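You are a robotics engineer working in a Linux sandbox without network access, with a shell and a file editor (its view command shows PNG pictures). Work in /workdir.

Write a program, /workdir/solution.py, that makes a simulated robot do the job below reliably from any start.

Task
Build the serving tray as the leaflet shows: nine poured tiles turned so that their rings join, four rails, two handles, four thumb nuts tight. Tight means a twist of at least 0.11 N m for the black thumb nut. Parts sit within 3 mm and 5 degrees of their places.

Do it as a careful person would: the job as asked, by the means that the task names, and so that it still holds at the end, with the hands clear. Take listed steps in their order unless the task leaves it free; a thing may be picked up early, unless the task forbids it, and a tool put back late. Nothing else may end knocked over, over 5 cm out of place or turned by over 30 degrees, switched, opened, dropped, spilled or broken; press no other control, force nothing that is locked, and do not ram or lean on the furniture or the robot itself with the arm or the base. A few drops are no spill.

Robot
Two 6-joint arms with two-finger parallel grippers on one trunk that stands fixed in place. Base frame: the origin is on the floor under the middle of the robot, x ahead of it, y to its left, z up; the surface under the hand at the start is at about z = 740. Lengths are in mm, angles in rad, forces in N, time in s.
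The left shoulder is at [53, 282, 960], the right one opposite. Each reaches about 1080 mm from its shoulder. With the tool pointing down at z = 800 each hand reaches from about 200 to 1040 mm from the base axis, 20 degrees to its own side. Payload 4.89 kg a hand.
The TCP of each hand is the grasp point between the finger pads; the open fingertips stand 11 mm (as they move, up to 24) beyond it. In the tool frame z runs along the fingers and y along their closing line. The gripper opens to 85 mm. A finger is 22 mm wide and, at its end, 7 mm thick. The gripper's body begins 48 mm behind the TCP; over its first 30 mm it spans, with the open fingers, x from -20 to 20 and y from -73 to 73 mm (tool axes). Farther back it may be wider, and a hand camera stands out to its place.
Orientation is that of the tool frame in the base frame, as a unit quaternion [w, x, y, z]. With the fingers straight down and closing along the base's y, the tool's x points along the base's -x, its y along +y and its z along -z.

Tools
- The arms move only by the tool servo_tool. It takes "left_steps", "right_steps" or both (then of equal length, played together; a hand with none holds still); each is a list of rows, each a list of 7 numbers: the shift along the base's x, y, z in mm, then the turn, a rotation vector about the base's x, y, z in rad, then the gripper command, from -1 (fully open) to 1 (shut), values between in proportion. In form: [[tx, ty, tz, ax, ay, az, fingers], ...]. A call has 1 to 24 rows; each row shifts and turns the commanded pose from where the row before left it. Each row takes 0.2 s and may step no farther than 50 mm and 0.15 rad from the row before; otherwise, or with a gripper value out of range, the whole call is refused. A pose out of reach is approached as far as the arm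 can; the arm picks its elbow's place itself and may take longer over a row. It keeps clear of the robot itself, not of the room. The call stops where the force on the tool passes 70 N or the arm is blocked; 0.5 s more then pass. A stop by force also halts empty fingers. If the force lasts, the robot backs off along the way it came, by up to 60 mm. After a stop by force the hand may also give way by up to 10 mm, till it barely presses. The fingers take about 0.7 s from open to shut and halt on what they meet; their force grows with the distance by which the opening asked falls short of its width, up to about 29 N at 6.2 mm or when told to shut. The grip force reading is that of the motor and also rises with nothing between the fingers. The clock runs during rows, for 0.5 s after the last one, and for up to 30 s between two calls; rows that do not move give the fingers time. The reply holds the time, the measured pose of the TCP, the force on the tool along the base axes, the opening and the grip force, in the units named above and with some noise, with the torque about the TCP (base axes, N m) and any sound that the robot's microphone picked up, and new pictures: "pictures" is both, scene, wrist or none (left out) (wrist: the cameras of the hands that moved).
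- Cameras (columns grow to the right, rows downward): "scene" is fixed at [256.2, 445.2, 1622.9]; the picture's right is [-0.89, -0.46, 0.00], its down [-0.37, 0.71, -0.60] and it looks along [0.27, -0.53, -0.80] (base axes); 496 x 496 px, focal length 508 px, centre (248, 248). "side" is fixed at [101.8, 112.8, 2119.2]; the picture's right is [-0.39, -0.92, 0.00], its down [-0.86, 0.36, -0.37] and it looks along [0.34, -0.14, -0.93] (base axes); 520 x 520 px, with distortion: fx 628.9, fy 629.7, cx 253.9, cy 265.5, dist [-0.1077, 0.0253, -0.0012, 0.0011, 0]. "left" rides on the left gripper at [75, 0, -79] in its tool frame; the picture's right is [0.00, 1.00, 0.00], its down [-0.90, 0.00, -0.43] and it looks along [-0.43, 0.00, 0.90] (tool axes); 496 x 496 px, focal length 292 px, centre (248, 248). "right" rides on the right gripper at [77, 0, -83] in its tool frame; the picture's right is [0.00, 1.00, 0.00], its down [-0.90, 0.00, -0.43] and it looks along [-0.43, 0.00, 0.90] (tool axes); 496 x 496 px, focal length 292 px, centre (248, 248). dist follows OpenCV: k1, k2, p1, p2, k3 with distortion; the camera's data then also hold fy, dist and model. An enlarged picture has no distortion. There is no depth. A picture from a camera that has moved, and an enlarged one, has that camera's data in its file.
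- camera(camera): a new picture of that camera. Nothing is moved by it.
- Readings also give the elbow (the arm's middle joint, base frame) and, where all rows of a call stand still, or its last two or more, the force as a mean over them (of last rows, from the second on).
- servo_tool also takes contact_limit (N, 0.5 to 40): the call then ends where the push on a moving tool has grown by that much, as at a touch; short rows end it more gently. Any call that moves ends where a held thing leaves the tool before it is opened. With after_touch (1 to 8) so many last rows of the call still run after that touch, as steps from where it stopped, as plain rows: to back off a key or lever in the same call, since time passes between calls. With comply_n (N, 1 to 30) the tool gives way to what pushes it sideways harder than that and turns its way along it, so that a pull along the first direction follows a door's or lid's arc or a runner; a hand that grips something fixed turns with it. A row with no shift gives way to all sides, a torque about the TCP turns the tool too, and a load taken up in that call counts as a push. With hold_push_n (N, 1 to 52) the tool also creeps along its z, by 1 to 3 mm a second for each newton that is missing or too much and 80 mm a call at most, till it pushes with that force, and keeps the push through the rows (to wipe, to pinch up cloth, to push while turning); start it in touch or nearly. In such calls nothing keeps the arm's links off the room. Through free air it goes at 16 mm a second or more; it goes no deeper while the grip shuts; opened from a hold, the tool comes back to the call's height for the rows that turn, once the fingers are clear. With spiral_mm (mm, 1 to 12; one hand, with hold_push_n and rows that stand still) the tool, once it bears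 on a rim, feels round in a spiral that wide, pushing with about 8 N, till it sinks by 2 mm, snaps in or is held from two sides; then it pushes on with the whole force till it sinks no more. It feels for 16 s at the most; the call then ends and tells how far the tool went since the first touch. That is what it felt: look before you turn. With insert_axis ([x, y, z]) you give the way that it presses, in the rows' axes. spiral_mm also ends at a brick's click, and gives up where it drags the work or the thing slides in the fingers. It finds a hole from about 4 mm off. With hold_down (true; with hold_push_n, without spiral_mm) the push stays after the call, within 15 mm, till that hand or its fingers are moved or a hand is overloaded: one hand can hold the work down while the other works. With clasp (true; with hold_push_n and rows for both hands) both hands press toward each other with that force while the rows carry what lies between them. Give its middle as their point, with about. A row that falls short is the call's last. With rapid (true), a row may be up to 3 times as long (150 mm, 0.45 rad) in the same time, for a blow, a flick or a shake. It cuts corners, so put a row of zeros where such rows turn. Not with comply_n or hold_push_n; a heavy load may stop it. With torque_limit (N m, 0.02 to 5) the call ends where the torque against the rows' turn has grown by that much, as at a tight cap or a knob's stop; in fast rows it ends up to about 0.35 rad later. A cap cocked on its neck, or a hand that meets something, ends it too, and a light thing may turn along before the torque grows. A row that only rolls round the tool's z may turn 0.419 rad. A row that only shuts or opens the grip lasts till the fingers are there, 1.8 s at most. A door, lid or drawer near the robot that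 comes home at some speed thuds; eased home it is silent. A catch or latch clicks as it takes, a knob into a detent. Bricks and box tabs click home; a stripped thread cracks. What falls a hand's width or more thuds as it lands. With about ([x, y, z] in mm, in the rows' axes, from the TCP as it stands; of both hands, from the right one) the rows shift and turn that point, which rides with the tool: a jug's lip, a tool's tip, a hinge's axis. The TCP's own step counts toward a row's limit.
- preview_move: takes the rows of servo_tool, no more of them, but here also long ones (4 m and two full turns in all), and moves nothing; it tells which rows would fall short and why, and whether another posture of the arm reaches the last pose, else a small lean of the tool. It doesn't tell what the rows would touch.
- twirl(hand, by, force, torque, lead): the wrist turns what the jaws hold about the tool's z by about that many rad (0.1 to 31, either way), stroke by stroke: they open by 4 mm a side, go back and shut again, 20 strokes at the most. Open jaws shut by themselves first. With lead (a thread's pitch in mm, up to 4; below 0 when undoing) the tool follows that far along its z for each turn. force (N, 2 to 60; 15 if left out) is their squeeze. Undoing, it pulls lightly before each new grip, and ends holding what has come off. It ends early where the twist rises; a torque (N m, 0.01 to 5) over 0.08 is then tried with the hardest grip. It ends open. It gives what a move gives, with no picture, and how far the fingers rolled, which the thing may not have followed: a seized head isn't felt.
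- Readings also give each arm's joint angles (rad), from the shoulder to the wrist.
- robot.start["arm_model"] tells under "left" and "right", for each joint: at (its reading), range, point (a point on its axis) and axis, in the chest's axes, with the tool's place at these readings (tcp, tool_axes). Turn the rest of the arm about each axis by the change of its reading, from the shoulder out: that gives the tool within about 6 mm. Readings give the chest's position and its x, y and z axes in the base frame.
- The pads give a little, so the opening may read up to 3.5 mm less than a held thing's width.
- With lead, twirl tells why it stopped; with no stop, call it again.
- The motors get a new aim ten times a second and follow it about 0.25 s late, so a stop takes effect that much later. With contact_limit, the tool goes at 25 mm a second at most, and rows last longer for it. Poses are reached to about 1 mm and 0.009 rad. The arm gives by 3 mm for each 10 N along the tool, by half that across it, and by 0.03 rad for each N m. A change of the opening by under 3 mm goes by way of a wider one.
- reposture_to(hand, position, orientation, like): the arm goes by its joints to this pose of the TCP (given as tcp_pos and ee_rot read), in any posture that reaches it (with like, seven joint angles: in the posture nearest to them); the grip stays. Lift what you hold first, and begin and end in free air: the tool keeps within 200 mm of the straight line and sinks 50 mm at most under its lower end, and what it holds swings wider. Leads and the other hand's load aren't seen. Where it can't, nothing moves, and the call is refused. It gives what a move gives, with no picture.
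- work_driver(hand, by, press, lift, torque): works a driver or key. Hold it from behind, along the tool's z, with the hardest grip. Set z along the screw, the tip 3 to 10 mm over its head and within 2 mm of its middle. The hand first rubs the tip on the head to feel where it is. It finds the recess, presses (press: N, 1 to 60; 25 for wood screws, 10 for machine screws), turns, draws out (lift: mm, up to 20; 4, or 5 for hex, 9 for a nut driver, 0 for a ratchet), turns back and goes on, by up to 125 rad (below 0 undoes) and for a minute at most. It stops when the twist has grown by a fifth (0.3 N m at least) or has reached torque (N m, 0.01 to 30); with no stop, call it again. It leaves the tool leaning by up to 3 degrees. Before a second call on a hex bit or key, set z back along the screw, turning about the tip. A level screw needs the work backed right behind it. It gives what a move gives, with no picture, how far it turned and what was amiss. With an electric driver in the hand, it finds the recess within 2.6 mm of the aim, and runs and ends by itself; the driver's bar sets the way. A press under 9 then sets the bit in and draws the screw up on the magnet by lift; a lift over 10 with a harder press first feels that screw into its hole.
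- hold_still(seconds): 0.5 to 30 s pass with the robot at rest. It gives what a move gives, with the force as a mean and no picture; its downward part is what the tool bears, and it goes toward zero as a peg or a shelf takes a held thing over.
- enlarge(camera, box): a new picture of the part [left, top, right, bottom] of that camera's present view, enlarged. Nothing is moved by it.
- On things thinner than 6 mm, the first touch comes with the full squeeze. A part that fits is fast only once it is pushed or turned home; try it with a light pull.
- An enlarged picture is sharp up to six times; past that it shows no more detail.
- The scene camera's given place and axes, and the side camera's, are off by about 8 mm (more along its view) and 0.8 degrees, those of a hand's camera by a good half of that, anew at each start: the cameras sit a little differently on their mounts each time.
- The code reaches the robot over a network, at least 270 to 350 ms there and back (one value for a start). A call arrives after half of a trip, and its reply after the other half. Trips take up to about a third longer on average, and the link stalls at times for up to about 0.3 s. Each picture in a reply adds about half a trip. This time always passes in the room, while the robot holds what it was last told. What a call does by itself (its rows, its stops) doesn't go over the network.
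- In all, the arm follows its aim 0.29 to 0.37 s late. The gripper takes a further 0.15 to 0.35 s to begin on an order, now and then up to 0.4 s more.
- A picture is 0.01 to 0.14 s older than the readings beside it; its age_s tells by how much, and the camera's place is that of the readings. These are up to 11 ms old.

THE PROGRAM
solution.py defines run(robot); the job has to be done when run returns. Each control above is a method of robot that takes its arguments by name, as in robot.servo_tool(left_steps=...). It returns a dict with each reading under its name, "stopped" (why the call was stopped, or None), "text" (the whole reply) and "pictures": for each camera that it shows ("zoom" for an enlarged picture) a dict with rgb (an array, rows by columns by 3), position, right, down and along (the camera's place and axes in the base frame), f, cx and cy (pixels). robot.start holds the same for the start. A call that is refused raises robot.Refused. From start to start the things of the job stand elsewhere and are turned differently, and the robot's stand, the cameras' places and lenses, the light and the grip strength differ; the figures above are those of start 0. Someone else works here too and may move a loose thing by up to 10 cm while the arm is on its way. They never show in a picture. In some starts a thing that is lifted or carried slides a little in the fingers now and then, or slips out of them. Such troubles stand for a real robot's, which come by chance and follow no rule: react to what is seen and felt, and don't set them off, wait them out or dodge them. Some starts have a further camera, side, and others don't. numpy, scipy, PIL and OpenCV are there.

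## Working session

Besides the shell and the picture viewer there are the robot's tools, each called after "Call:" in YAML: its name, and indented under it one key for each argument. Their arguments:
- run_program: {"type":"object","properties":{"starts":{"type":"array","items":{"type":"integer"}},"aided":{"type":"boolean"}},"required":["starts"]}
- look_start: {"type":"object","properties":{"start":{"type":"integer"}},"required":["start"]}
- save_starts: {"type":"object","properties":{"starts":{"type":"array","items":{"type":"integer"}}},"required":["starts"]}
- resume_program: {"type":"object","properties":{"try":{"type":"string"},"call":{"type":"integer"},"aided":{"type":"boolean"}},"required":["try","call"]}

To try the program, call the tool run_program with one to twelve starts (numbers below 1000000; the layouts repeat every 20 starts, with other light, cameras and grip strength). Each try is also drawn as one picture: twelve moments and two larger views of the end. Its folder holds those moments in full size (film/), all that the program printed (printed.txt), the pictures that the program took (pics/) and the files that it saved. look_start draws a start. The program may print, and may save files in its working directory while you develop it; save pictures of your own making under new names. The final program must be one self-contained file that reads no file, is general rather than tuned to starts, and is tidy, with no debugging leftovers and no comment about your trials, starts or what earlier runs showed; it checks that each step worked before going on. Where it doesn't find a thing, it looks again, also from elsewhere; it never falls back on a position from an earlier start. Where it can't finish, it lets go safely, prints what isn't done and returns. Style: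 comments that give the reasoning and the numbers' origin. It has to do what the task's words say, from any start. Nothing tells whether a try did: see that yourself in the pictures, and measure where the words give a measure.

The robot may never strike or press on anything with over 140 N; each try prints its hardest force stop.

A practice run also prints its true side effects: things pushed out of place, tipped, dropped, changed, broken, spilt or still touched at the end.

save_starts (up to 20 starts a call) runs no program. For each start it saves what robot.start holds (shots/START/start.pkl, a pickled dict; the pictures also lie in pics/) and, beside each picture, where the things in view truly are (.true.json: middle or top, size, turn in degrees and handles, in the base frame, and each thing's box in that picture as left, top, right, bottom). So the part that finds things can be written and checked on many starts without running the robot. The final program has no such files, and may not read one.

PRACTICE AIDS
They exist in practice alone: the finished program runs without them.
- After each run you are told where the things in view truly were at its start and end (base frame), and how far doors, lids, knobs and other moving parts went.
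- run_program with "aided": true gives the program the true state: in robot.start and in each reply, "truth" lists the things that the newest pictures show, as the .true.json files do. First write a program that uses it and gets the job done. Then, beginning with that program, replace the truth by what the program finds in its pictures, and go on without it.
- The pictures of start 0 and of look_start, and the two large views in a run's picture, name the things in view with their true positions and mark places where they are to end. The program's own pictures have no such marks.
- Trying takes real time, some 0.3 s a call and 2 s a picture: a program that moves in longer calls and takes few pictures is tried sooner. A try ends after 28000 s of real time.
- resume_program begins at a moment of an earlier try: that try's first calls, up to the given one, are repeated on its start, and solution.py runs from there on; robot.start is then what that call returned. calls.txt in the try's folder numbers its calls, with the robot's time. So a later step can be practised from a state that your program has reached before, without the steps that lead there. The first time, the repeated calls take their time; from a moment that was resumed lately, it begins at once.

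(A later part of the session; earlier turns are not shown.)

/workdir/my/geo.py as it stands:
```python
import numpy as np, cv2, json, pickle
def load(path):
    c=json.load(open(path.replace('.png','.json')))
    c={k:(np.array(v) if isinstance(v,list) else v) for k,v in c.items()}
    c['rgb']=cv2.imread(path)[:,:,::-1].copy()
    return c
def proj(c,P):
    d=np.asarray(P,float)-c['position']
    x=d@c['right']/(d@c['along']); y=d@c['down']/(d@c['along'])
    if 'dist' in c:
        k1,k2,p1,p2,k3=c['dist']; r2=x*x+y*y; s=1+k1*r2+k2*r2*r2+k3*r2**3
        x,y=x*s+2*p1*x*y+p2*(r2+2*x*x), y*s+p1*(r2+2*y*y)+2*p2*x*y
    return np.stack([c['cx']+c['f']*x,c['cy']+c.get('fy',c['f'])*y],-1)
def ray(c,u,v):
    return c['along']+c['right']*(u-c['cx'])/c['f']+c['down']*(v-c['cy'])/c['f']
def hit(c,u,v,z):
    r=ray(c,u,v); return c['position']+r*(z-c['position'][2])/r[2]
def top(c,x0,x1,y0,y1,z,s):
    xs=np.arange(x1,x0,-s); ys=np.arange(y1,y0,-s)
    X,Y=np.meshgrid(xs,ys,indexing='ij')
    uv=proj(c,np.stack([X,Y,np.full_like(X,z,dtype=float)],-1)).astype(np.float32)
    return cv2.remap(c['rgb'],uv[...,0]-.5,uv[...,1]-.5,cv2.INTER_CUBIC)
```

View /workdir/my/m1.png

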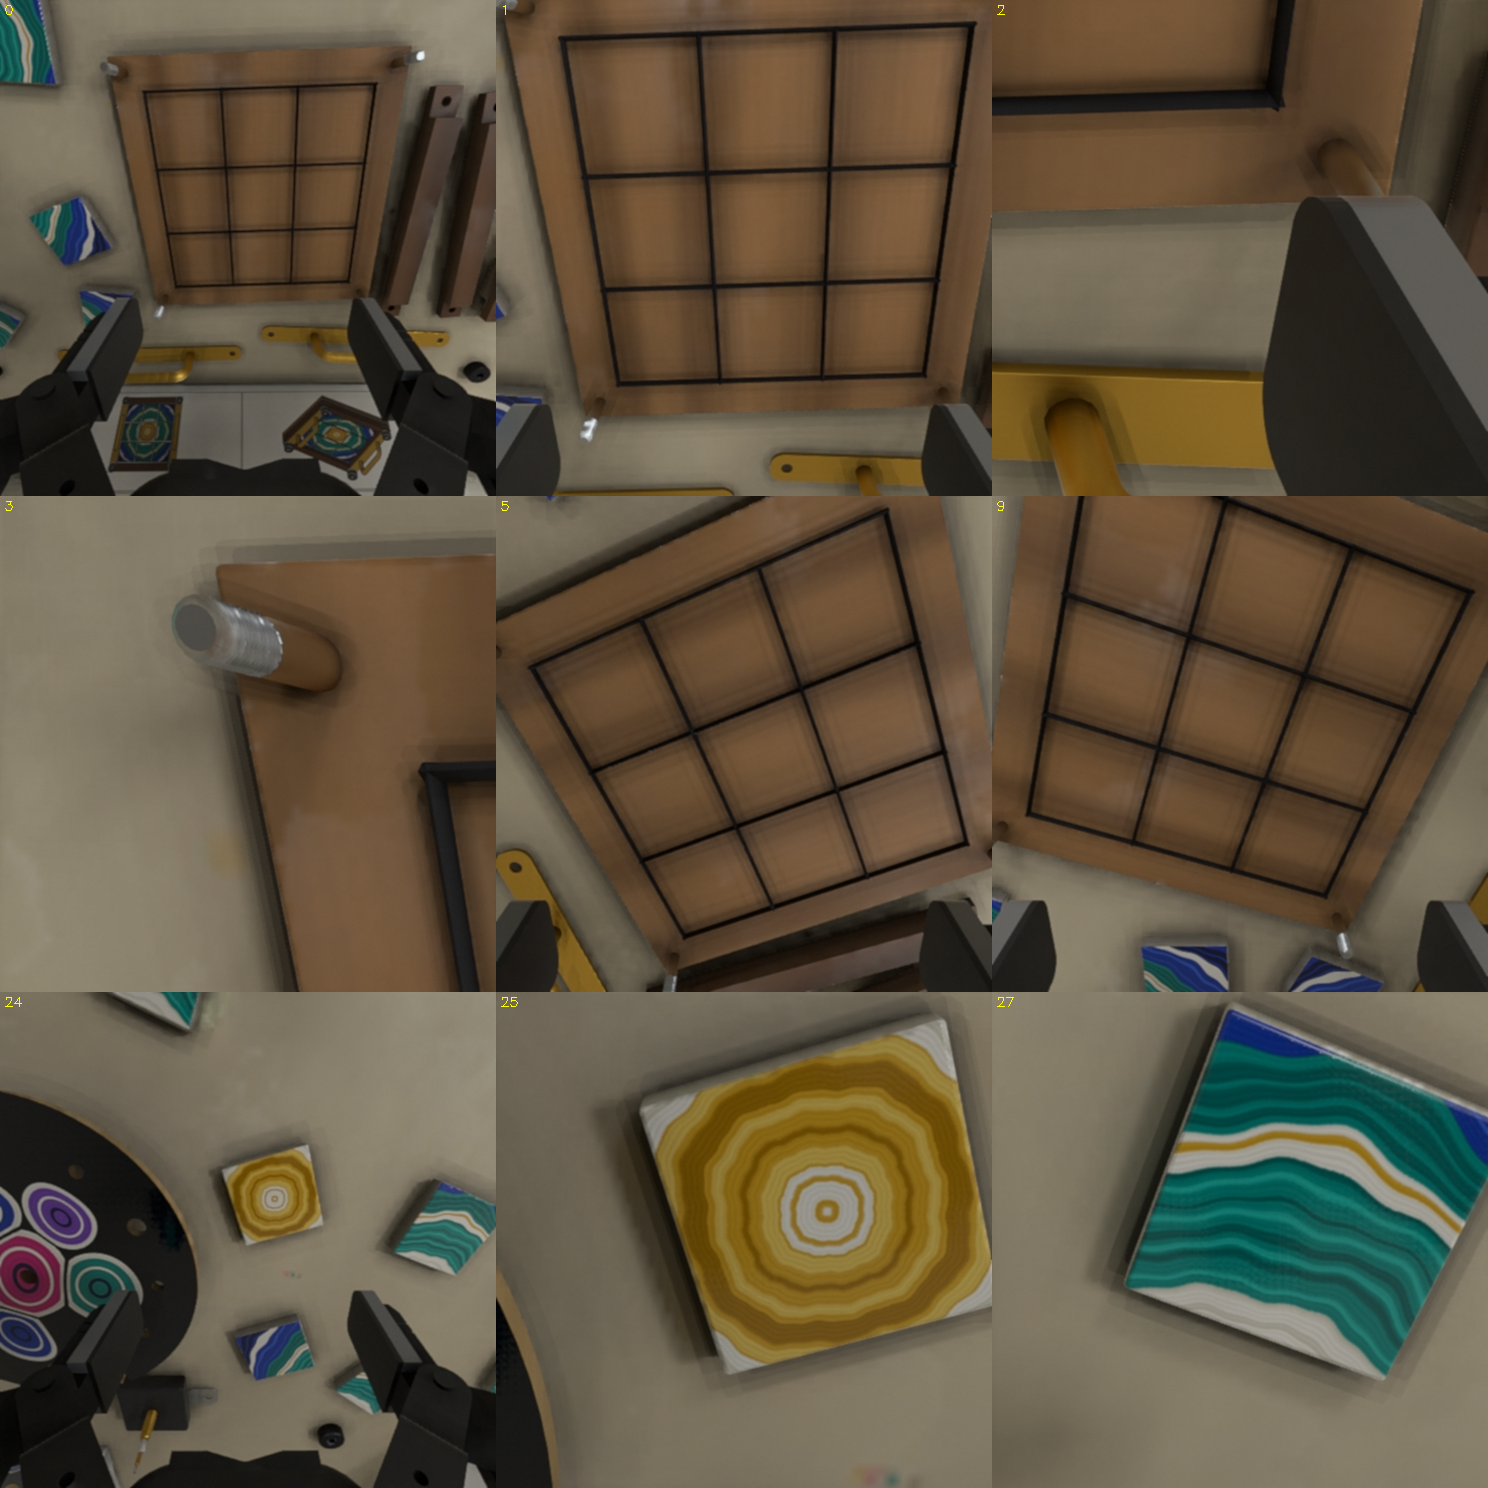

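View /workdir/my/m2.png

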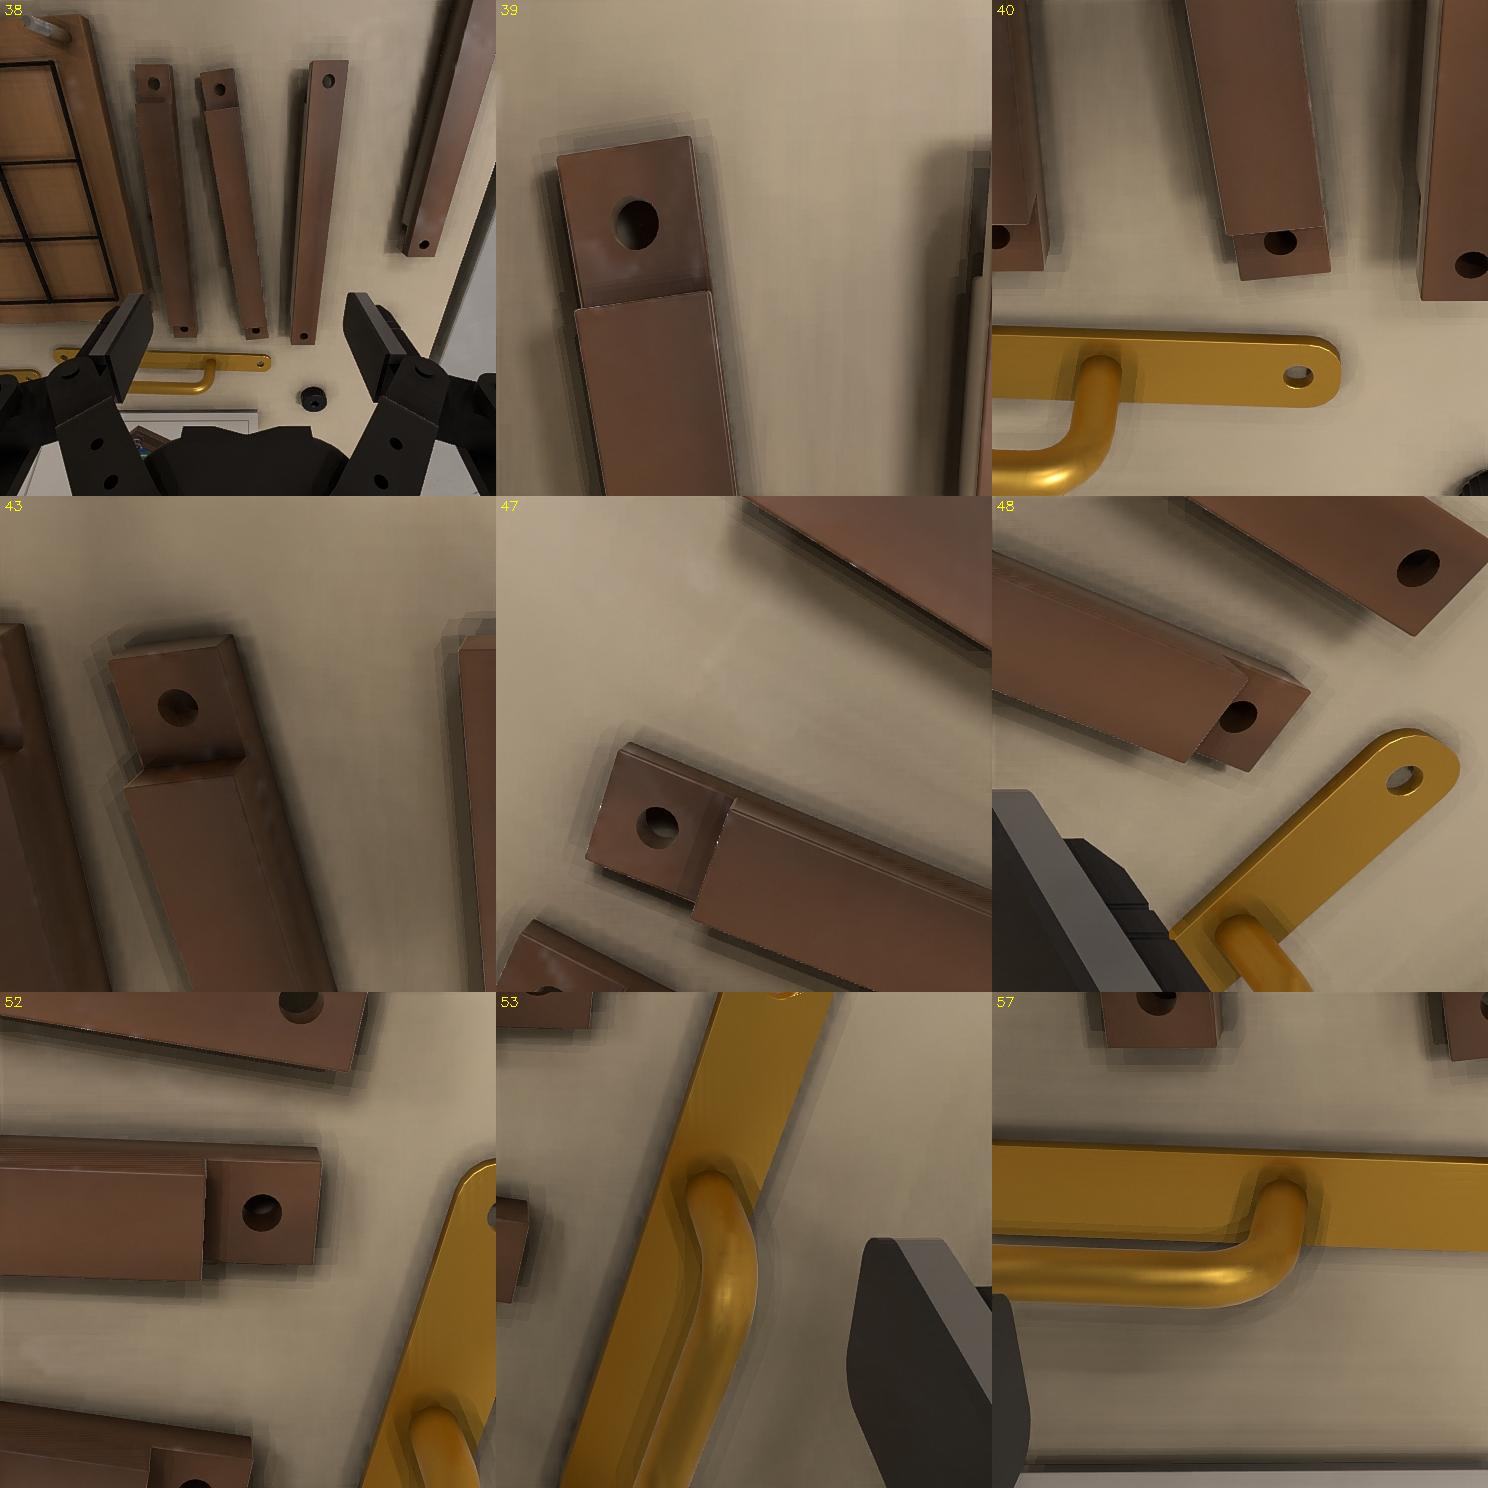

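```bash
cd /workdir; cat > my/ba.py <<'E'
import pickle, numpy as np, sys, cv2
sys.path.insert(0,'my')
from geo import *
from scipy.optimize import least_squares
from scipy.ndimage import map_coordinates, gaussian_filter1d
from scipy.spatial.transform import Rotation as R
np.set_printoptions(precision=3,suppress=True,linewidth=200)
log=pickle.load(open('runs/004_start0/log.pkl','rb'))
def corr(c,x):
    M=np.stack([c['right'],c['down'],c['along']],1); U,_,V=np.linalg.svd(M); M=U@V
    M2=M@R.from_rotvec(x[3:6]).as_matrix()
    d=dict(c); d.update(position=c['position']+M@x[:3],right=M2[:,0],down=M2[:,1],along=M2[:,2]); 
    if len(x)>6: d['f']=c['f']*(1+x[6])
    return d
def W(b,P):
    cs,sn=np.cos(b[3]),np.sin(b[3]); P=np.asarray(P,float)
    return np.stack([b[0]+cs*P[...,0]-sn*P[...,1],b[1]+sn*P[...,0]+cs*P[...,1],b[2]+P[...,2]],-1)
def nodes(c,b,p,rng):
    # returns samples (line index, axis, t) and measured pixel on the line centre
    g=c['rgb'].astype(float)[...,0]; out=[]
    for ax in (0,1):
        for k in (-1.5,-.5,.5,1.5):
            for t in np.concatenate([np.linspace(-.3,.3,4)+m for m in(-1,0,1)]):
                o=np.arange(-rng,rng+.01,.1); P=np.zeros((len(o),5,3)); P[...,ax]=(k*p+o)[:,None]; P[...,1-ax]=t*p+np.linspace(-2,2,5)
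                uv=proj(c,W(b,P))
                if uv.min()<2 or uv.max()>493: continue
                v=map_coordinates(g,[uv[...,1]-.5,uv[...,0]-.5],order=1).mean(1)
                i=np.argmin(gaussian_filter1d(v,5)); lo=v[i]; hi=min(v[:5].mean(),v[-5:].mean())
                if hi<1.8*lo or hi<70: continue
                h=(lo+hi)/2; a=i; e=i
                while a>0 and v[a]<h:a-=1
                while e<len(v)-1 and v[e]<h:e+=1
                oa=o[a]+.1*(v[a]-h)/(v[a]-v[a+1]); oe=o[e]-.1*(v[e]-h)/(v[e]-v[e-1])
                if oe-oa>5: continue
                Q=np.zeros((2,3)); Q[:,ax]=k*p+np.array([oa,oe]); Q[:,1-ax]=t*p
                out.append((ax,k,*proj(c,W(b,Q)).ravel()))
    return np.array(out)
def resid(c,b,p,m,prof):
    w,h,wt=prof
    res=[]
    cs,sn=np.cos(b[3]),np.sin(b[3]); Rb=np.array([[cs,-sn,0],[sn,cs,0],[0,0,1]])
    o=(c['position']-b[:3])@Rb; ax=m[:,0].astype(int); n=np.arange(len(m))
    for s,(u,v) in ((-1,(m[:,2],m[:,3])),(1,(m[:,4],m[:,5]))):
        r=(c['along']+np.outer((u-c['cx'])/c['f'],c['right'])+np.outer((v-c['cy'])/c['f'],c['down']))@Rb
        sl=r[n,ax]/-r[:,2]; x=o[ax]+sl*o[2]-m[:,1]*p
        e=np.maximum(w,wt+s*sl*h)*s
        res.append(x-e)
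    return np.concatenate(res)
if __name__=='__main__':
  for hand,ids in (('right',[1,5,9,13,17,21]),('left',[31,33,35,37])):
    cams=[log[i][2] for i in ids]
    x=np.r_[np.zeros(6),588,-68,750,0.03,52,1,2,.3]
    for rng in (9,6,4,4):
        ms=[nodes(corr(c,x[:6]),x[6:10],x[10],rng) for c in cams]
        f=lambda x: np.concatenate([resid(corr(c,x[:6]),x[6:10],x[10],m,x[11:14]) for c,m in zip(cams,ms) if len(m)]+[x[:3]/50,x[3:6]/.1])
        s=least_squares(f,x,loss='soft_l1',f_scale=.2,x_scale=[1,1,1,.01,.01,.01,1,1,1,.01,.1,.1,.1,.1]); x=s.x
        print(hand,[len(m) for m in ms],x[:3],x[3:6]*57.3,x[6:],np.median(abs(s.fun)))
    for c,m in zip(cams,ms):
        cc=corr(c,x[:6]); s=least_squares(lambda b:resid(cc,b,x[10],m,x[11:14]),x[6:10],loss='soft_l1',f_scale=.2)
        print('  view',(s.x-x[6:10])*[1,1,1,57.3],np.median(abs(s.fun)))
    np.save(f'my/he_{hand}.npy',x)
E
python3 my/ba.py
```

```text
right [7, 22, 0, 5, 15, 0] [ 0.183 -0.464 -0.276] [-0.099  0.473 -0.161] [579.311 -76.835 751.357   0.038  52.756   0.774   2.489   0.668] 0.046060285304209414
right [41, 32, 30, 29, 35, 27] [  0.132  10.894 -21.682] [0.071 0.361 0.126] [579.944 -78.139 774.088   0.033  53.089   0.975   2.373   0.79 ] 0.061734097492227136
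right [38, 28, 23, 20, 27, 28] [  0.058   9.467 -17.845] [ 0.088  0.413 -0.138] [580.003 -77.93  770.962   0.038  52.87    0.887   2.079   0.813] 0.05356831855898214
right [38, 28, 24, 22, 28, 27] [  0.061   9.718 -18.376] [ 0.087  0.412 -0.135] [580.003 -77.922 771.514   0.037  52.871   0.882   2.14    0.804] 0.05439768131511857
  view [ 0.033 -0.02  -0.073  0.019] 0.08462853015526134
  view [-105.976 2831.21    -0.079   -0.002] 0.06345960107779713
  view [  12.163 -326.97    -0.079   -0.012] 0.02441559576999197
  view [-12.22  325.069   0.134  -0.01 ] 0.04909528636752508
  view [-18.176 483.836   0.104   0.004] 0.06334268552248973
  view [  19.088 -514.084    0.02    -0.02 ] 0.05037347820044913
left [33, 38, 26, 11] [-9.144 67.28   1.593] [ -0.199  15.546 -33.563] [587.7   -67.915 951.88    0.691  12.053   0.259   1.954  -1.025] 0.05506476271486571
left [77, 55, 79, 0] [   5.761 -178.583  442.663] [ 0.269 -3.066  6.297] [583.094 -60.44  366.292  -0.078  29.954   0.754   1.954  -1.025] 0.138557478968786
left [96, 95, 91, 3] [   0.116 -165.86   411.534] [ 0.652  0.028 -0.41 ] [581.847 -60.509 391.819   0.051  31.671   0.766   1.954  -1.025] 0.15188221904319854
left [96, 95, 91, 10] [   1.069 -178.48   438.622] [ 0.54  -0.463  0.643] [582.011 -60.508 363.833   0.031  31.278   0.75    1.817  -1.164] 0.14478480730534926
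  view [-0.387  0.067 -0.127 -0.01 ] 0.07557660645241959
  view [ 0.144 -0.023  0.215  0.031] 0.09431682864854274
  view [ 0.087 -0.155 -0.067 -0.013] 0.07337242778890563
  view [ 10.563  -8.091 -13.933   0.184] 0.2477147138882031
```

```bash
cd /workdir; sed -i 's/588,-68,750,0.03,52,1,2,.3/582,-70,750,0.035,52.8,1,2,.3/; s/(9,6,4,4)/(14,6,4,4)/; s/\[x\[:3\]\/50/[x[:3]\/5/' my/ba.py; python3 my/ba.py
```

```text
right [40, 39, 41, 34, 36, 36] [-0.317 -0.039 -0.292] [-0.089  0.478 -0.046] [579.124 -55.624 750.899   0.036  53.061   1.189   2.66    0.489] 0.0902690358056687
right [95, 96, 87, 87, 94, 84] [-0.09   0.339  0.41 ] [-0.032  0.427 -0.01 ] [579.371 -55.549 750.467   0.036  53.04    1.057   2.337   0.559] 0.09387476054012467
right [92, 94, 74, 72, 91, 81] [-0.025  0.7    0.281] [0.018 0.408 0.016] [579.384 -55.556 750.608   0.035  53.018   0.937   2.091   0.711] 0.08060094474486768
right [92, 94, 74, 71, 91, 81] [-0.023  0.702  0.278] [0.018 0.408 0.016] [579.384 -55.556 750.612   0.035  53.018   0.937   2.079   0.715] 0.08215959699901454
  view [ 0.159  0.057 -0.118  0.003] 0.06464465504909511
  view [-0.104 -0.065 -0.018 -0.002] 0.056423710249701164
  view [-0.134 -0.045 -0.203 -0.   ] 0.038181686086425914
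  view [-0.045 -0.042  0.125  0.001] 0.06926212200625581
  view [ 0.051 -0.038  0.129 -0.012] 0.07456945278533245
  view [0.012 0.073 0.039 0.014] 0.052511708890734976
left [58, 38, 58, 32] [-3.214 -3.176 -0.515] [-0.04   1.04  -2.673] [579.059 -56.379 747.051   0.095  50.831   1.113   2.617   0.544] 0.10305089558524774
left [96, 95, 91, 39] [ 0.157 -4.705 -0.483] [ 0.334 -0.044 -0.34 ] [579.185 -55.409 737.597   0.05   52.599   1.126   2.683   0.54 ] 0.0830796505943775
left [96, 96, 91, 80] [ 1.155 -5.261 -0.5  ] [ 0.396 -0.354  0.339] [579.261 -55.169 734.903   0.037  53.135   1.112   2.72    0.483] 0.07626323004984847
left [96, 96, 91, 74] [ 1.13  -5.253 -0.499] [ 0.398 -0.348  0.336] [579.26  -55.169 734.91    0.037  53.135   1.11    2.685   0.496] 0.0771325056633636
  view [ 0.018 -0.049  0.086 -0.021] 0.07191707872303643
  view [-0.037  0.016 -0.023  0.016] 0.08392640123428485
  view [ 0.005 -0.005 -0.148  0.006] 0.07457197561505957
  view [-0.047  0.018  0.084  0.003] 0.061848627912210796
```

```bash
mkdir -p /workdir/src; cd /workdir; cat > src/a_core.py <<'E'
import cv2
import numpy as np
from scipy.ndimage import gaussian_filter1d, map_coordinates
from scipy.optimize import least_squares
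from scipy.spatial.transform import Rotation

PITCH = 53.0
RIB_HALF, RIB_TOP_HALF, RIB_HEIGHT = 1.05, 0.55, 2.5

DOWN = np.diag([-1.0, 1.0, -1.0])
UP = np.array([0.0, 0.0, 1.0])


class Trouble(Exception):
    """A step could not be done."""


def turn(rotvec):
    return Rotation.from_rotvec(rotvec).as_matrix()


def rotvec(matrix):
    return Rotation.from_matrix(matrix).as_rotvec()


def pose(position=(0, 0, 0), yaw=0.0, axes=None):
    """A 4 x 4 pose: the given axes, turned by yaw about the vertical, at position."""
    T = np.eye(4)
    T[:3, :3] = turn(UP * yaw) @ (np.eye(3) if axes is None else axes)
    T[:3, 3] = position
    return T


def nudged(T, x):
    """T shifted by x[:3] and turned by x[3:6], both in its own axes."""
    return T @ pose(x[:3], axes=turn(x[3:6]))


def raised(T, height):
    return pose(UP * height) @ T


def apply(T, points):
    return np.asarray(points, float) @ T[:3, :3].T + T[:3, 3]


def inverse(T):
    return pose(-T[:3, :3].T @ T[:3, 3], axes=T[:3, :3].T)


def yaw_of(T):
    """Heading, read off the y axis: that is the same for a part and for a tool pointing down."""
    return np.arctan2(-T[0, 1], T[1, 1])


def wrap(angle, period=2 * np.pi):
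    return (angle + period / 2) % period - period / 2


class View:
    """A picture with its camera. `mount` corrects the camera's stated pose."""

    def __init__(self, picture, mount=np.zeros(6)):
        self.rgb = np.asarray(picture["rgb"], np.float32)
        self.f, self.centre = picture["f"], np.array([picture["cx"], picture["cy"]])
        u, _, v = np.linalg.svd(np.stack([picture[k] for k in ("right", "down", "along")], 1))
        self.stated = pose(picture["position"], axes=u @ v)
        self.set_mount(mount)

    def set_mount(self, mount):
        self.T = nudged(self.stated, mount)
        self.eye = self.T[:3, 3]

    def project(self, points):
        d = (np.asarray(points, float) - self.eye) @ self.T[:3, :3]
        return self.centre + self.f * d[..., :2] / np.maximum(d[..., 2:], 1e-3)

    def rays(self, pixels):
        d = (np.asarray(pixels, float) - self.centre) / self.f
        return np.concatenate([d, np.ones(d.shape[:-1] + (1,))], -1) @ self.T[:3, :3].T

    def on_plane(self, pixels, T):
        """Where the pixels' rays meet the x-y plane of T, in T's axes."""
        eye, rays = apply(inverse(T), self.eye), self.rays(pixels) @ T[:3, :3]
        return eye - rays * (eye[2] / rays[..., 2:])

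    def sample(self, points, image=None):
        """Colours at the points; NaN outside the picture. Pixel i spans i to i + 1."""
        uv = (self.project(points) - 0.5).astype(np.float32)
        image = self.rgb if image is None else image
        flat = uv.reshape(-1, uv.shape[-2], 2)
        out = cv2.remap(image, flat, None, cv2.INTER_LINEAR, borderValue=(np.nan,) * 4)
        return out.reshape(uv.shape[:-1] + image.shape[2:])


def plane_points(T, half_x, half_y, step):
    """A raster on the x-y plane of T: rows run along x, columns along y."""
    x = np.arange(-round(half_x / step), round(half_x / step) + 1) * step
    y = np.arange(-round(half_y / step), round(half_y / step) + 1) * step
    local = np.stack(np.meshgrid(x, y, [0.0], indexing="ij"), -1)[:, :, 0]
    return apply(T, local)


class Arm:
    def __init__(self, robot, name):
        self.robot, self.name = robot, name
        self.side = 1 if name == "left" else -1
        self.mount = np.zeros(6)
        self.fingers = -1.0
        self.read(robot.start)
        self.stated_camera = inverse(self.T) @ View(robot.start["pictures"][name]).stated

    def read(self, reply):
        self.reply = reply
        w, x, y, z = reply[self.name + "_ee_rot"]
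        self.T = pose(reply[self.name + "_tcp_pos"], axes=Rotation.from_quat([x, y, z, w]).as_matrix())
        self.width = reply[self.name + "_grip_width"]
        return reply

    @property
    def camera(self):
        """The hand camera's pose in the tool's axes."""
        return nudged(self.stated_camera, self.mount)

    def play(self, rows, **options):
        for i in range(0, len(rows), 24):
            reply = self.read(self.robot.servo_tool(**{self.name + "_steps": rows[i:i + 24]}, **options))
            if reply["stopped"]:
                break
        return reply

    def rows(self, start, goal, step=40.0, swing=0.14):
        """Rows for a straight move. The heading never passes 180 degrees, where the wrist ends."""
        spin = yaw_of(goal) - yaw_of(start)
        lean = rotvec(turn(-UP * spin) @ goal[:3, :3] @ start[:3, :3].T)
        shift = goal[:3, 3] - start[:3, 3]
        n = int(max(np.linalg.norm(shift) / step, np.hypot(spin, np.linalg.norm(lean)) / swing)) + 1
        axes = [turn(UP * spin * i / n) @ turn(lean * i / n) for i in range(n + 1)]
        return [[*map(float, shift / n), *map(float, rotvec(b @ a.T)), self.fingers]
                for a, b in zip(axes, axes[1:])]

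    def rest(self, n):
        return [[0.0] * 6 + [self.fingers]] * n

    def move(self, *goals, step=40.0, rest=2, **options):
        rows = []
        for start, goal in zip((self.T,) + goals, goals):
            rows += self.rows(start, goal, step)
        return self.play(rows + self.rest(rest), **options)

    def look(self, points=None):
        """A picture from the hand camera, enlarged to just hold the points if there are any."""
        if points is None:
            return View(self.robot.camera(camera=self.name)["pictures"][self.name], self.mount)
        whole = self.robot.start["pictures"][self.name]
        size = whole["rgb"].shape[0]
        d = apply(inverse(self.T @ self.camera), points).reshape(-1, 3)
        uv = np.clip([whole["cx"], whole["cy"]] + whole["f"] * d[:, :2] / d[:, 2:], 0, size)
        half = int(np.clip(np.ptp(uv, axis=0).max() / 2 + 2, size / 12 + 1, size / 2))
        u, v = np.clip((uv.min(0) + uv.max(0)) / 2, half, size - half).astype(int).tolist()
        reply = self.robot.enlarge(camera=self.name, box=[u - half, v - half, u + half, v + half])
        return View(reply["pictures"]["zoom"], self.mount)

    def facing(self, point, distance, yaw=0.0, pitch=0.0, roll=0.0, row=-0.2):
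        """The tool pose that shows the point from that distance, above the fingers in the picture."""
        T = pose(yaw=yaw, axes=turn([0, pitch, 0]) @ turn([roll, 0, 0]) @ DOWN)
        ray = np.array([0, row, 1]) / np.hypot(row, 1)
        T[:3, 3] = point - apply(T @ self.camera, ray * distance)
        return T


def square(T, half, half_y=None):
    half_y = half if half_y is None else half_y
    return apply(T, [[sx * half, sy * half_y, 0] for sx in (-1, 1) for sy in (-1, 1)])


def find_grid(view, heights):
    """Coarse pose of the base: the best match of its black 3 x 3 grid among thin dark lines."""
    step, best = 2.0, (0.0, None)
    for z in heights:
        points = plane_points(pose([620, 0, z]), 330, 380, step)
        red = view.sample(points, cv2.GaussianBlur(view.rgb[..., 0], (0, 0), 0.7))
        red = np.nan_to_num(red)
        closed = cv2.morphologyEx(red, cv2.MORPH_CLOSE, np.ones((5, 5), np.uint8))
        lines = cv2.GaussianBlur(np.minimum((closed - red) / (closed + 10), 0.4), (0, 0), 1.2)
        for yaw in np.radians(np.arange(-45, 45, 2.5)):
            local = np.abs(plane_points(pose(yaw=-yaw), 112, 112, step)[..., :2])
            off = np.abs(wrap(local - PITCH / 2, PITCH)).min(-1)
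            model = (np.exp(-off ** 2 / 18) * (local.max(-1) < 1.5 * PITCH + 3)).astype(np.float32)
            _, score, _, (col, row) = cv2.minMaxLoc(cv2.matchTemplate(lines, model, cv2.TM_CCOEFF_NORMED))
            if score > best[0]:
                best = score, pose(points[row + len(model) // 2, col + len(model) // 2], yaw)
    return best


def rib_marks(view, base, reach):
    """Both edges of the ribs where they show near their expected places: (axis, offset, pixels)."""
    across = np.arange(-reach, reach + 0.01, 0.1)
    marks = []
    for axis in (0, 1):
        for offset in np.array([-1.5, -0.5, 0.5, 1.5]) * PITCH:
            for along in (np.linspace(-0.3, 0.3, 4) + np.array([[-1], [0], [1]])).ravel() * PITCH:
                local = np.zeros((len(across), 5, 3))
                local[..., axis], local[..., 1 - axis] = offset + across[:, None], along + np.linspace(-2, 2, 5)
                red = view.sample(apply(base, local))[..., 0].mean(1)
                if np.isnan(red).any():
                    continue
                first = last = np.argmin(gaussian_filter1d(red, 5))
                dark, wood = red[first], min(red[:5].mean(), red[-5:].mean())
                if wood < 1.6 * dark + 10:
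                    continue
                level = (dark + wood) / 2
                while first > 0 and red[first] < level:
                    first -= 1
                while last < len(red) - 1 and red[last] < level:
                    last += 1
                edges = np.zeros((2, 3))
                edges[:, 1 - axis] = along
                edges[0, axis] = offset + across[first] + 0.1 * (red[first] - level) / (red[first] - red[first + 1])
                edges[1, axis] = offset + across[last] - 0.1 * (red[last] - level) / (red[last] - red[last - 1])
                if edges[1, axis] - edges[0, axis] < 5:
                    marks.append((axis, offset, *view.project(apply(base, edges)).ravel()))
    return np.array(marks).reshape(-1, 6)


def rib_errors(view, base, marks):
    """How far (mm) the ribs' middles are seen from where that base pose puts them."""
    axis, n = marks[:, 0].astype(int), np.arange(len(marks))
    eye = apply(inverse(base), view.eye)
    error = 0
    for sign, pixels in ((-1, marks[:, 2:4]), (1, marks[:, 4:6])):
        seen = view.on_plane(pixels, base)[n, axis]
        slope = (seen - eye[axis]) / eye[2]
        # On the far side of a rib the outline is its top, not its foot.
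        outline = np.maximum(RIB_HALF, RIB_TOP_HALF + sign * slope * RIB_HEIGHT)
        error = error + (seen - marks[:, 1] - sign * outline) / 2
    return error


def fit_base(views, base, mount=None, reaches=(10, 5, 4)):
    """Refines the base's pose on the ribs; with a mount given, refines the camera's mount too."""
    x = np.r_[base[:3, 3], yaw_of(base), [] if mount is None else mount]
    scale = np.array([1, 1, 1, 0.01, 1, 1, 1, 0.01, 0.01, 0.01])[:len(x)]

    def errors(x):
        if mount is not None:
            for view in views:
                view.set_mount(x[4:])
        return [rib_errors(view, pose(x[:3], x[3]), m) for view, m in zip(views, marks)]

    for reach in reaches:
        marks = [rib_marks(view, pose(x[:3], x[3]), reach) for view in views]
        # A weak pull toward the stated mount keeps a fit on few views from wandering.
        x = least_squares(lambda x: np.concatenate(errors(x) + [x[4:] / scale[4:] / 100]), x,
                          loss="soft_l1", f_scale=0.15, x_scale=scale).x
    good = [min((np.abs(e[m[:, 0] == axis]) < 0.4).sum() for axis in (0, 1)) for e, m in zip(errors(x), marks)]
    return pose(x[:3], x[3]), x[4:], min(good)
E
cat > src/dev.py <<'E'

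import pickle, time, traceback
np.set_printoptions(precision=2, suppress=True, linewidth=200)
class Recorder:
    def __init__(s, robot, verbose=False):
        s._r=robot; s.start=robot.start; s.Refused=robot.Refused; s.log=[('start',{},robot.start)]; s.verbose=verbose
    def __getattr__(s, name):
        f=getattr(s._r,name)
        def call(**kw):
            r=f(**kw); s.log.append((name,kw,r)); return r
        return call
    def save(s):
        out=[]
        for n,kw,r in s.log:
            r=dict(r); r['pictures']={k:dict(v,rgb=cv2.imencode('.jpg',v['rgb'],[cv2.IMWRITE_JPEG_QUALITY,97,cv2.IMWRITE_JPEG_SAMPLING_FACTOR,cv2.IMWRITE_JPEG_SAMPLING_FACTOR_444])[1]) for k,v in r.get('pictures',{}).items()}
            out.append((n,kw,r))
        pickle.dump((out,NOTES),open('log.pkl','wb'))
NOTES=[]
def run(robot):
    rec=Recorder(robot)
    try: experiment(rec)
    except Exception: print(traceback.format_exc())
    finally: rec.save()
E
cat > src/x1.py <<'E'

def calibrate(arm, base):
    views=[]
    for yaw,pitch,roll,dist in ((0,0,0,250),(-60,25,0,230),(0,10,20,240),(60,-12,0,250),(30,25,-15,220)):
        arm.move(arm.facing(base[:3,3],dist,*np.radians([yaw*arm.side,pitch,roll*arm.side])))
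        views.append(arm.look(square(base,88)))
        b,_,n=fit_base(views[-1:],base,reaches=(16,8,4))
        print(arm.name,arm.T[:3,3],b[:3,3],np.degrees(yaw_of(b)),n,arm.reply['stopped'])
    base,arm.mount,n=fit_base(views,base,arm.mount,(16,8,4,4))
    print('CAL',arm.name,base[:3,3],np.degrees(yaw_of(base)),arm.mount*[1,1,1,57.3,57.3,57.3],n,'cam',arm.camera[:3,3])
    for v in views:
        b,_,n=fit_base([v],base,reaches=(4,)); print('   ',b[:3,3]-base[:3,3],np.degrees(yaw_of(b)-yaw_of(base)).round(3),n)
    v=arm.look(); b,_,n=fit_base([v],base,reaches=(4,)); print('   plain',b[:3,3]-base[:3,3],np.degrees(yaw_of(b)-yaw_of(base)).round(3),n)
    return base
def experiment(robot):
    L,R=Arm(robot,'left'),Arm(robot,'right')
    L.move(pose([450,480,1000],axes=DOWN))
    R.move(R.facing(np.array([620,0,750.]),380,0,0.3))
    t=time.process_time()
    s,base=find_grid(R.look(),(730,750,770)); print(s,base[:3,3],yaw_of(base),time.process_time()-t)
    base=calibrate(R,base)
    for arm in (R,L):
        if arm is L:
            R.move(pose([450,-480,1000],axes=DOWN)); base=calibrate(L,base)
        P=np.array([360,arm.side*60,790.])
        arm.move(pose(P+[0,0,100],axes=DOWN),pose(P,axes=DOWN))
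        for i in range(3):
            arm.move(pose(P,axes=DOWN)); print('settle',arm.T[:3,3]-P,rotvec(arm.T[:3,:3]@DOWN)*1000)
        for w in ((85,70,60,50,30,20,0) if arm is R else (50,)):
            arm.fingers=1-2*w/85
            arm.move(pose(P-[0,0,18],axes=DOWN),rest=6,pictures='wrist')
            r=arm.move(pose(P-[0,0,45],axes=DOWN),step=1.5,rest=0,contact_limit=3)
            z=arm.T[2,3]; f=r[arm.name+'_wrist_force']
            r2=arm.read(robot.hold_still(seconds=.6))
            print(w,arm.width,z,f,arm.T[2,3],r2[arm.name+'_mean force'],r['stopped'])
        print(r['text'])
        arm.move(pose(P,axes=DOWN)); arm.fingers=-1
        arm.move(pose(P+[0,0,100],axes=DOWN))
    NOTES.append(dict(base=base,left=L.mount,right=R.mount))
E
cat src/a_core.py src/dev.py src/x1.py > solution.py
```

```text
(no output)
```

Call:
run_program:
  starts: [0,1]

```text
start 0: the program ran to its end; ended at 133 s after 62 calls; force stops 0; side effects: none; picture: runs/005_start0/film.png
truly, at the start (base frame, mm): 
truly, at the end (base frame, mm): 
t_wrist_force: [-0.3, 0.4, -0.1]
right_moment: [0.01, -0.03, -0.02]
right_grip_width: 0.0
right_finger_force: 21.5
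right_joint angles: [0.585, 0.396, 0.0, 2.255, 2.651, 1.571, 0.59]
right_elbow: [192.1, -322.7, 1352.6]
right joints allow a turn about the tool's z of: [2.443, -3.491]
chest position: [0.1, 0.0, 959.9]
chest axes: [[1.0, 0.0, 0.0], [0.0, 1.0, 0.0], [0.0, 0.0, 1.0]]
stopped in row 8 (right hand): the force on the tool changed by as much as was asked; the commanded pose now lies on the row's line, as far along as the tool got
left [593.2 -56.4 916.2] [585.79 -54.99 737.93] 2.5577634594311367 47 None
left [ 616.8 -120.4  875.8] [578.99 -54.53 736.55] 2.4966275638131594 48 None
left [ 620.6 -108.1  892.4] [583.28 -49.88 738.07] 2.40661376341294 46 None
left [569.5 -72.9 915.2] [583.7  -46.69 739.81] 2.563099902197918 44 None
left [625.7  11.5 861.6] [580.8  -58.37 736.79] 2.5681876319535144 48 None
CAL left [579.14 -54.92 752.59] 2.097086516578024 [  1.03   2.61 -15.7    0.48  -0.32   0.37] 46 cam [ 79.     1.14 -94.29]
    [ 0.07 -0.16 -0.18] 0.001 47
    [-0.01  0.09  0.18] -0.005 48
    [ 0.12 -0.04  0.02] -0.017 48
    [-0.08  0.08 -0.13] -0.002 48
    [-0.01  0.05  0.04] 0.011 48
   plain [0.05 0.11 0.11] 0.021 48
settle [ 0.1 -0.4  0.5] [0. 0. 0.]
settle [1.1 0.  0.5] [0. 0. 0.]
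settle [-0.3  0.6  0.6] [0. 0. 0.]
50 50.2 761.0 [-0.8, -0.8, 1.0] 761.0 [-0.06, -0.11, 0.04] stopped in row 10 (left hand): the force on the tool changed by as much as was asked; the commanded pose now lies on the row's line, as far along as the tool got
time_s: 128.2
left_tcp_pos: [361.0, 60.1, 761.0]
left_ee_rot: [0.0, 0.0, 1.0, 0.0]
left_wrist_force: [-0.8, -0.8, 1.0]
left_moment: [-0.02, 0.0, -0.01]
left_grip_width: 50.2
left_finger_force: 0.0
left_joint angles: [0.585, 0.407, 0.0, 2.253, 2.66, 1.571, 0.585]
left_elbow: [195.9, 320.8, 1349.1]
right_tcp_pos: [448.7, -482.9, 1001.9]
right_ee_rot: [0.0, -0.004, 1.0, -0.004]
right_wrist_force: [-0.1, 0.0, -0.3]
right_moment: [-0.02, -0.02, 0.0]
right_grip_width: 85.2
right_finger_force: 0.1
right_joint angles: [-0.504, -0.237, 0.0, 2.145, 1.911, 1.576, -0.511]
right_elbow: [-23.7, -366.9, 1376.6]
left joints allow a turn about the tool's z of: [3.491, -2.443]
chest position: [0.1, 0.0, 959.9]
chest axes: [[1.0, 0.0, 0.0], [0.0, 1.0, 0.0], [0.0, 0.0, 1.0]]
stopped in row 10 (left hand): the force on the tool changed by as much as was asked; the commanded pose now lies on the row's line, as far along as the tool got

start 1: the program ran to its end; ended at 129 s after 62 calls; force stops 0; side effects: none; picture: runs/005_start1/film.png
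truly, at the start (base frame, mm): 
truly, at the end (base frame, mm): 
01]
right_wrist_force: [0.5, -0.5, 0.9]
right_moment: [-0.01, 0.0, 0.0]
right_grip_width: 0.0
right_finger_force: 30.8
right_joint angles: [0.583, 0.372, 0.0, 2.25, 2.618, 1.567, 0.578]
right_elbow: [186.9, -327.6, 1355.4]
right joints allow a turn about the tool's z of: [2.443, -3.491]
chest position: [-0.1, -0.0, 959.9]
chest axes: [[1.0, 0.0, 0.0], [0.0, 1.0, 0.0], [0.0, 0.0, 1.0]]
stopped in row 3 (right hand): the force on the tool changed by as much as was asked; the commanded pose now lies on the row's line, as far along as the tool got
left [616.5  69.6 912.3] [601.49  70.32 757.44] 2.5921137606556637 48 None
left [641.2   3.7 867.8] [602.19  69.09 757.34] 2.5761968274015827 43 None
left [643.6  19.5 889.6] [602.05  68.55 757.5 ] 2.5821902928639573 43 None
left [593.8  54.2 910.8] [601.19  69.51 757.48] 2.577215358214012 48 None
left [649.8 136.9 858.6] [602.23  72.46 757.04] 2.589851783126082 48 None
CAL left [601.52  70.7  752.86] 2.5204454131797553 [ 0.19 -1.22  4.52  0.14  0.    0.07] 38 cam [ 75.96   0.29 -79.  ]
    [ 0.19 -0.1  -0.23] 0.019 48
    [0.01 0.07 0.12] -0.011 44
    [-0.01 -0.26  0.26] 0.005 43
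    [ 0.08  0.06 -0.1 ] -0.007 48
    [-0.29  0.05 -0.11] -0.017 48
   plain [-0.26  0.07 -0.13] -0.017 48
settle [-0.6  0.   0.4] [2. 0. 2.]
settle [-0.6  0.   0.3] [ 2.  0. -8.]
settle [-0.6  0.   0.4] [2. 0. 2.]
50 50.4 760.8 [0.2, 0.4, 0.6] 760.8 [0.11, 0.3, 0.19] stopped in row 11 (left hand): the force on the tool changed by as much as was asked; the commanded pose now lies on the row's line, as far along as the tool got
time_s: 123.7
left_tcp_pos: [359.9, 60.2, 760.8]
left_ee_rot: [0.0, -0.001, 1.0, 0.0]
left_wrist_force: [0.2, 0.4, 0.6]
left_moment: [-0.03, -0.04, -0.01]
left_grip_width: 50.4
left_finger_force: 0.0
left_joint angles: [0.586, 0.405, 0.0, 2.255, 2.662, 1.573, 0.588]
left_elbow: [196.5, 319.6, 1352.1]
right_tcp_pos: [448.1, -479.7, 999.5]
right_ee_rot: [-0.002, 0.0, 1.0, 0.0]
right_wrist_force: [-0.7, 0.0, 0.1]
right_moment: [-0.01, -0.02, 0.03]
right_grip_width: 85.2
right_finger_force: 0.0
right_joint angles: [-0.499, -0.237, 0.0, 2.149, 1.911, 1.573, -0.499]
right_elbow: [-25.0, -363.7, 1373.8]
left joints allow a turn about the tool's z of: [3.491, -2.443]
chest position: [-0.1, -0.0, 959.9]
chest axes: [[1.0, 0.0, 0.0], [0.0, 1.0, 0.0], [0.0, 0.0, 1.0]]
stopped in row 11 (left hand): the force on the tool changed by as much as was asked; the commanded pose now lies on the row's line, as far along as the tool got
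```

```bash
cd /workdir; for s in 0 1; do head -23 runs/005_start$s/printed.txt | cut -c1-130; done
```

```text
0.741884171962738 [578. -58. 750.] 0.04363323129985824 1.1451820179999999
right [591.  -58.2 909.2] [578.53 -57.22 750.85] 1.8942924410442195 48 None
right [616.4   9.6 868.2] [580.24 -57.43 751.42] 1.9856255079359915 48 None
right [620.2  -6.3 884.8] [578.64 -57.84 751.88] 1.8714638172686473 48 None
right [568.6 -42.6 908. ] [577.51 -56.   750.56] 1.8451365847925227 48 None
right [ 625.9 -123.6  857.6] [577.33 -55.74 751.34] 1.9700602657392687 47 None
CAL right [579.36 -55.26 752.79] 2.097213374890851 [ 0.58  0.53 -1.52 -0.22  0.34 -0.11] 47 cam [ 76.68   0.38 -84.7 ]
    [-0.1   0.07 -0.  ] 0.013 48
    [-0.04  0.01 -0.09] 0.022 48
    [ 0.18 -0.18 -0.19] 0.005 48
    [ 0.01 -0.   -0.07] -0.009 48
    [ 0.01 -0.13  0.29] -0.011 48
   plain [ 0.06 -0.21  0.33] -0.008 48
settle [ 0.3 -0.5  0.1] [-2. -2.  4.]
settle [-0.2  0.4  0.1] [-2.  0. -6.]
settle [ 0.   0.6 -0.7] [6. 4. 4.]
85 85.0 750.9 [0.2, 0.7, -0.8] 750.9 [-0.19, -0.02, 0.2] stopped in row 16 (right hand): the force on the tool changed by as much 
70 70.4 756.3 [-0.4, 0.1, -0.2] 756.3 [0.12, 0.16, 0.24] stopped in row 14 (right hand): the force on the tool changed by as much 
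60 60.5 758.9 [-0.9, -0.4, 0.1] 758.9 [-0.13, -0.21, 0.24] stopped in row 12 (right hand): the force on the tool changed by as muc
50 50.4 760.8 [1.2, -0.1, 0.3] 760.8 [0.16, -0.06, -0.1] stopped in row 10 (right hand): the force on the tool changed by as much 
30 30.6 763.4 [-0.6, -0.1, 0.4] 763.4 [0.02, -0.07, 0.5] stopped in row 8 (right hand): the force on the tool changed by as much a
20 20.3 764.2 [0.8, -0.7, 0.4] 764.2 [0.23, 0.15, 0.04] stopped in row 7 (right hand): the force on the tool changed by as much as
0 0.0 763.9 [-0.3, 0.4, -0.1] 763.9 [-0.12, -0.14, 0.39] stopped in row 8 (right hand): the force on the tool changed by as much a
0.6968238949775696 [606.  72. 770.] 0.04363323129985824 1.2651381680000002
right [621.7  73.6 929.9] [601.14  73.52 761.71] 2.710676277414353 48 None
right [643.8 133.6 889.3] [600.6   74.39 761.17] 2.7308128035591617 48 None
right [648.  121.8 904.9] [602.46  76.36 759.75] 2.7774996615326466 48 None
right [596.8  88.  929.1] [603.05  74.15 761.36] 2.7045518626666323 48 None
right [653.    5.1 874.7] [605.14  69.5  761.42] 2.717471966572982 48 None
CAL right [601.83  70.38 752.65] 2.5038057983973485 [-3.57 -2.17  8.51  0.22  0.04  0.24] 48 cam [ 74.45  -3.41 -74.64]
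    [0.01 0.04 0.12] -0.004 48
    [-0.05 -0.08  0.14] -0.009 48
    [ 0.14 -0.01 -0.21] 0.012 48
    [-0.17 -0.02 -0.01] 0.001 48
    [0.04 0.02 0.01] 0.008 48
   plain [ 0.08  0.09 -0.03] 0.009 48
settle [ 0.  -0.7  0.8] [ 0. -4. -2.]
settle [-1.2 -0.4  0.6] [ 6.  0. -2.]
settle [-0.5  0.4  0.6] [-6.  2.  6.]
85 84.9 760.9 [-0.2, 0.6, 0.3] 761.0 [-0.05, -0.28, 0.69] stopped in row 11 (right hand): the force on the tool changed by as much
70 70.8 765.9 [0.4, 0.4, 0.3] 765.9 [-0.18, 0.2, 0.32] stopped in row 7 (right hand): the force on the tool changed by as much as 
60 60.5 768.7 [-0.3, -0.3, 0.0] 768.7 [0.11, -0.16, 0.11] stopped in row 5 (right hand): the force on the tool changed by as much 
50 50.4 770.9 [0.5, 0.5, 0.2] 771.0 [0.08, 0.06, 0.15] stopped in row 3 (right hand): the force on the tool changed by as much as 
30 30.6 773.3 [0.6, 0.3, 0.8] 773.4 [0.03, -0.07, 0.44] stopped in row 3 (right hand): the force on the tool changed by as much as
20 20.5 773.8 [0.2, 0.1, 0.7] 773.9 [0.2, 0.03, 0.31] stopped in row 3 (right hand): the force on the tool changed by as much as w
0 0.0 773.9 [0.5, -0.5, 0.9] 773.9 [-0.05, 0.19, 0.3] stopped in row 3 (right hand): the force on the tool changed by as much as w
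```

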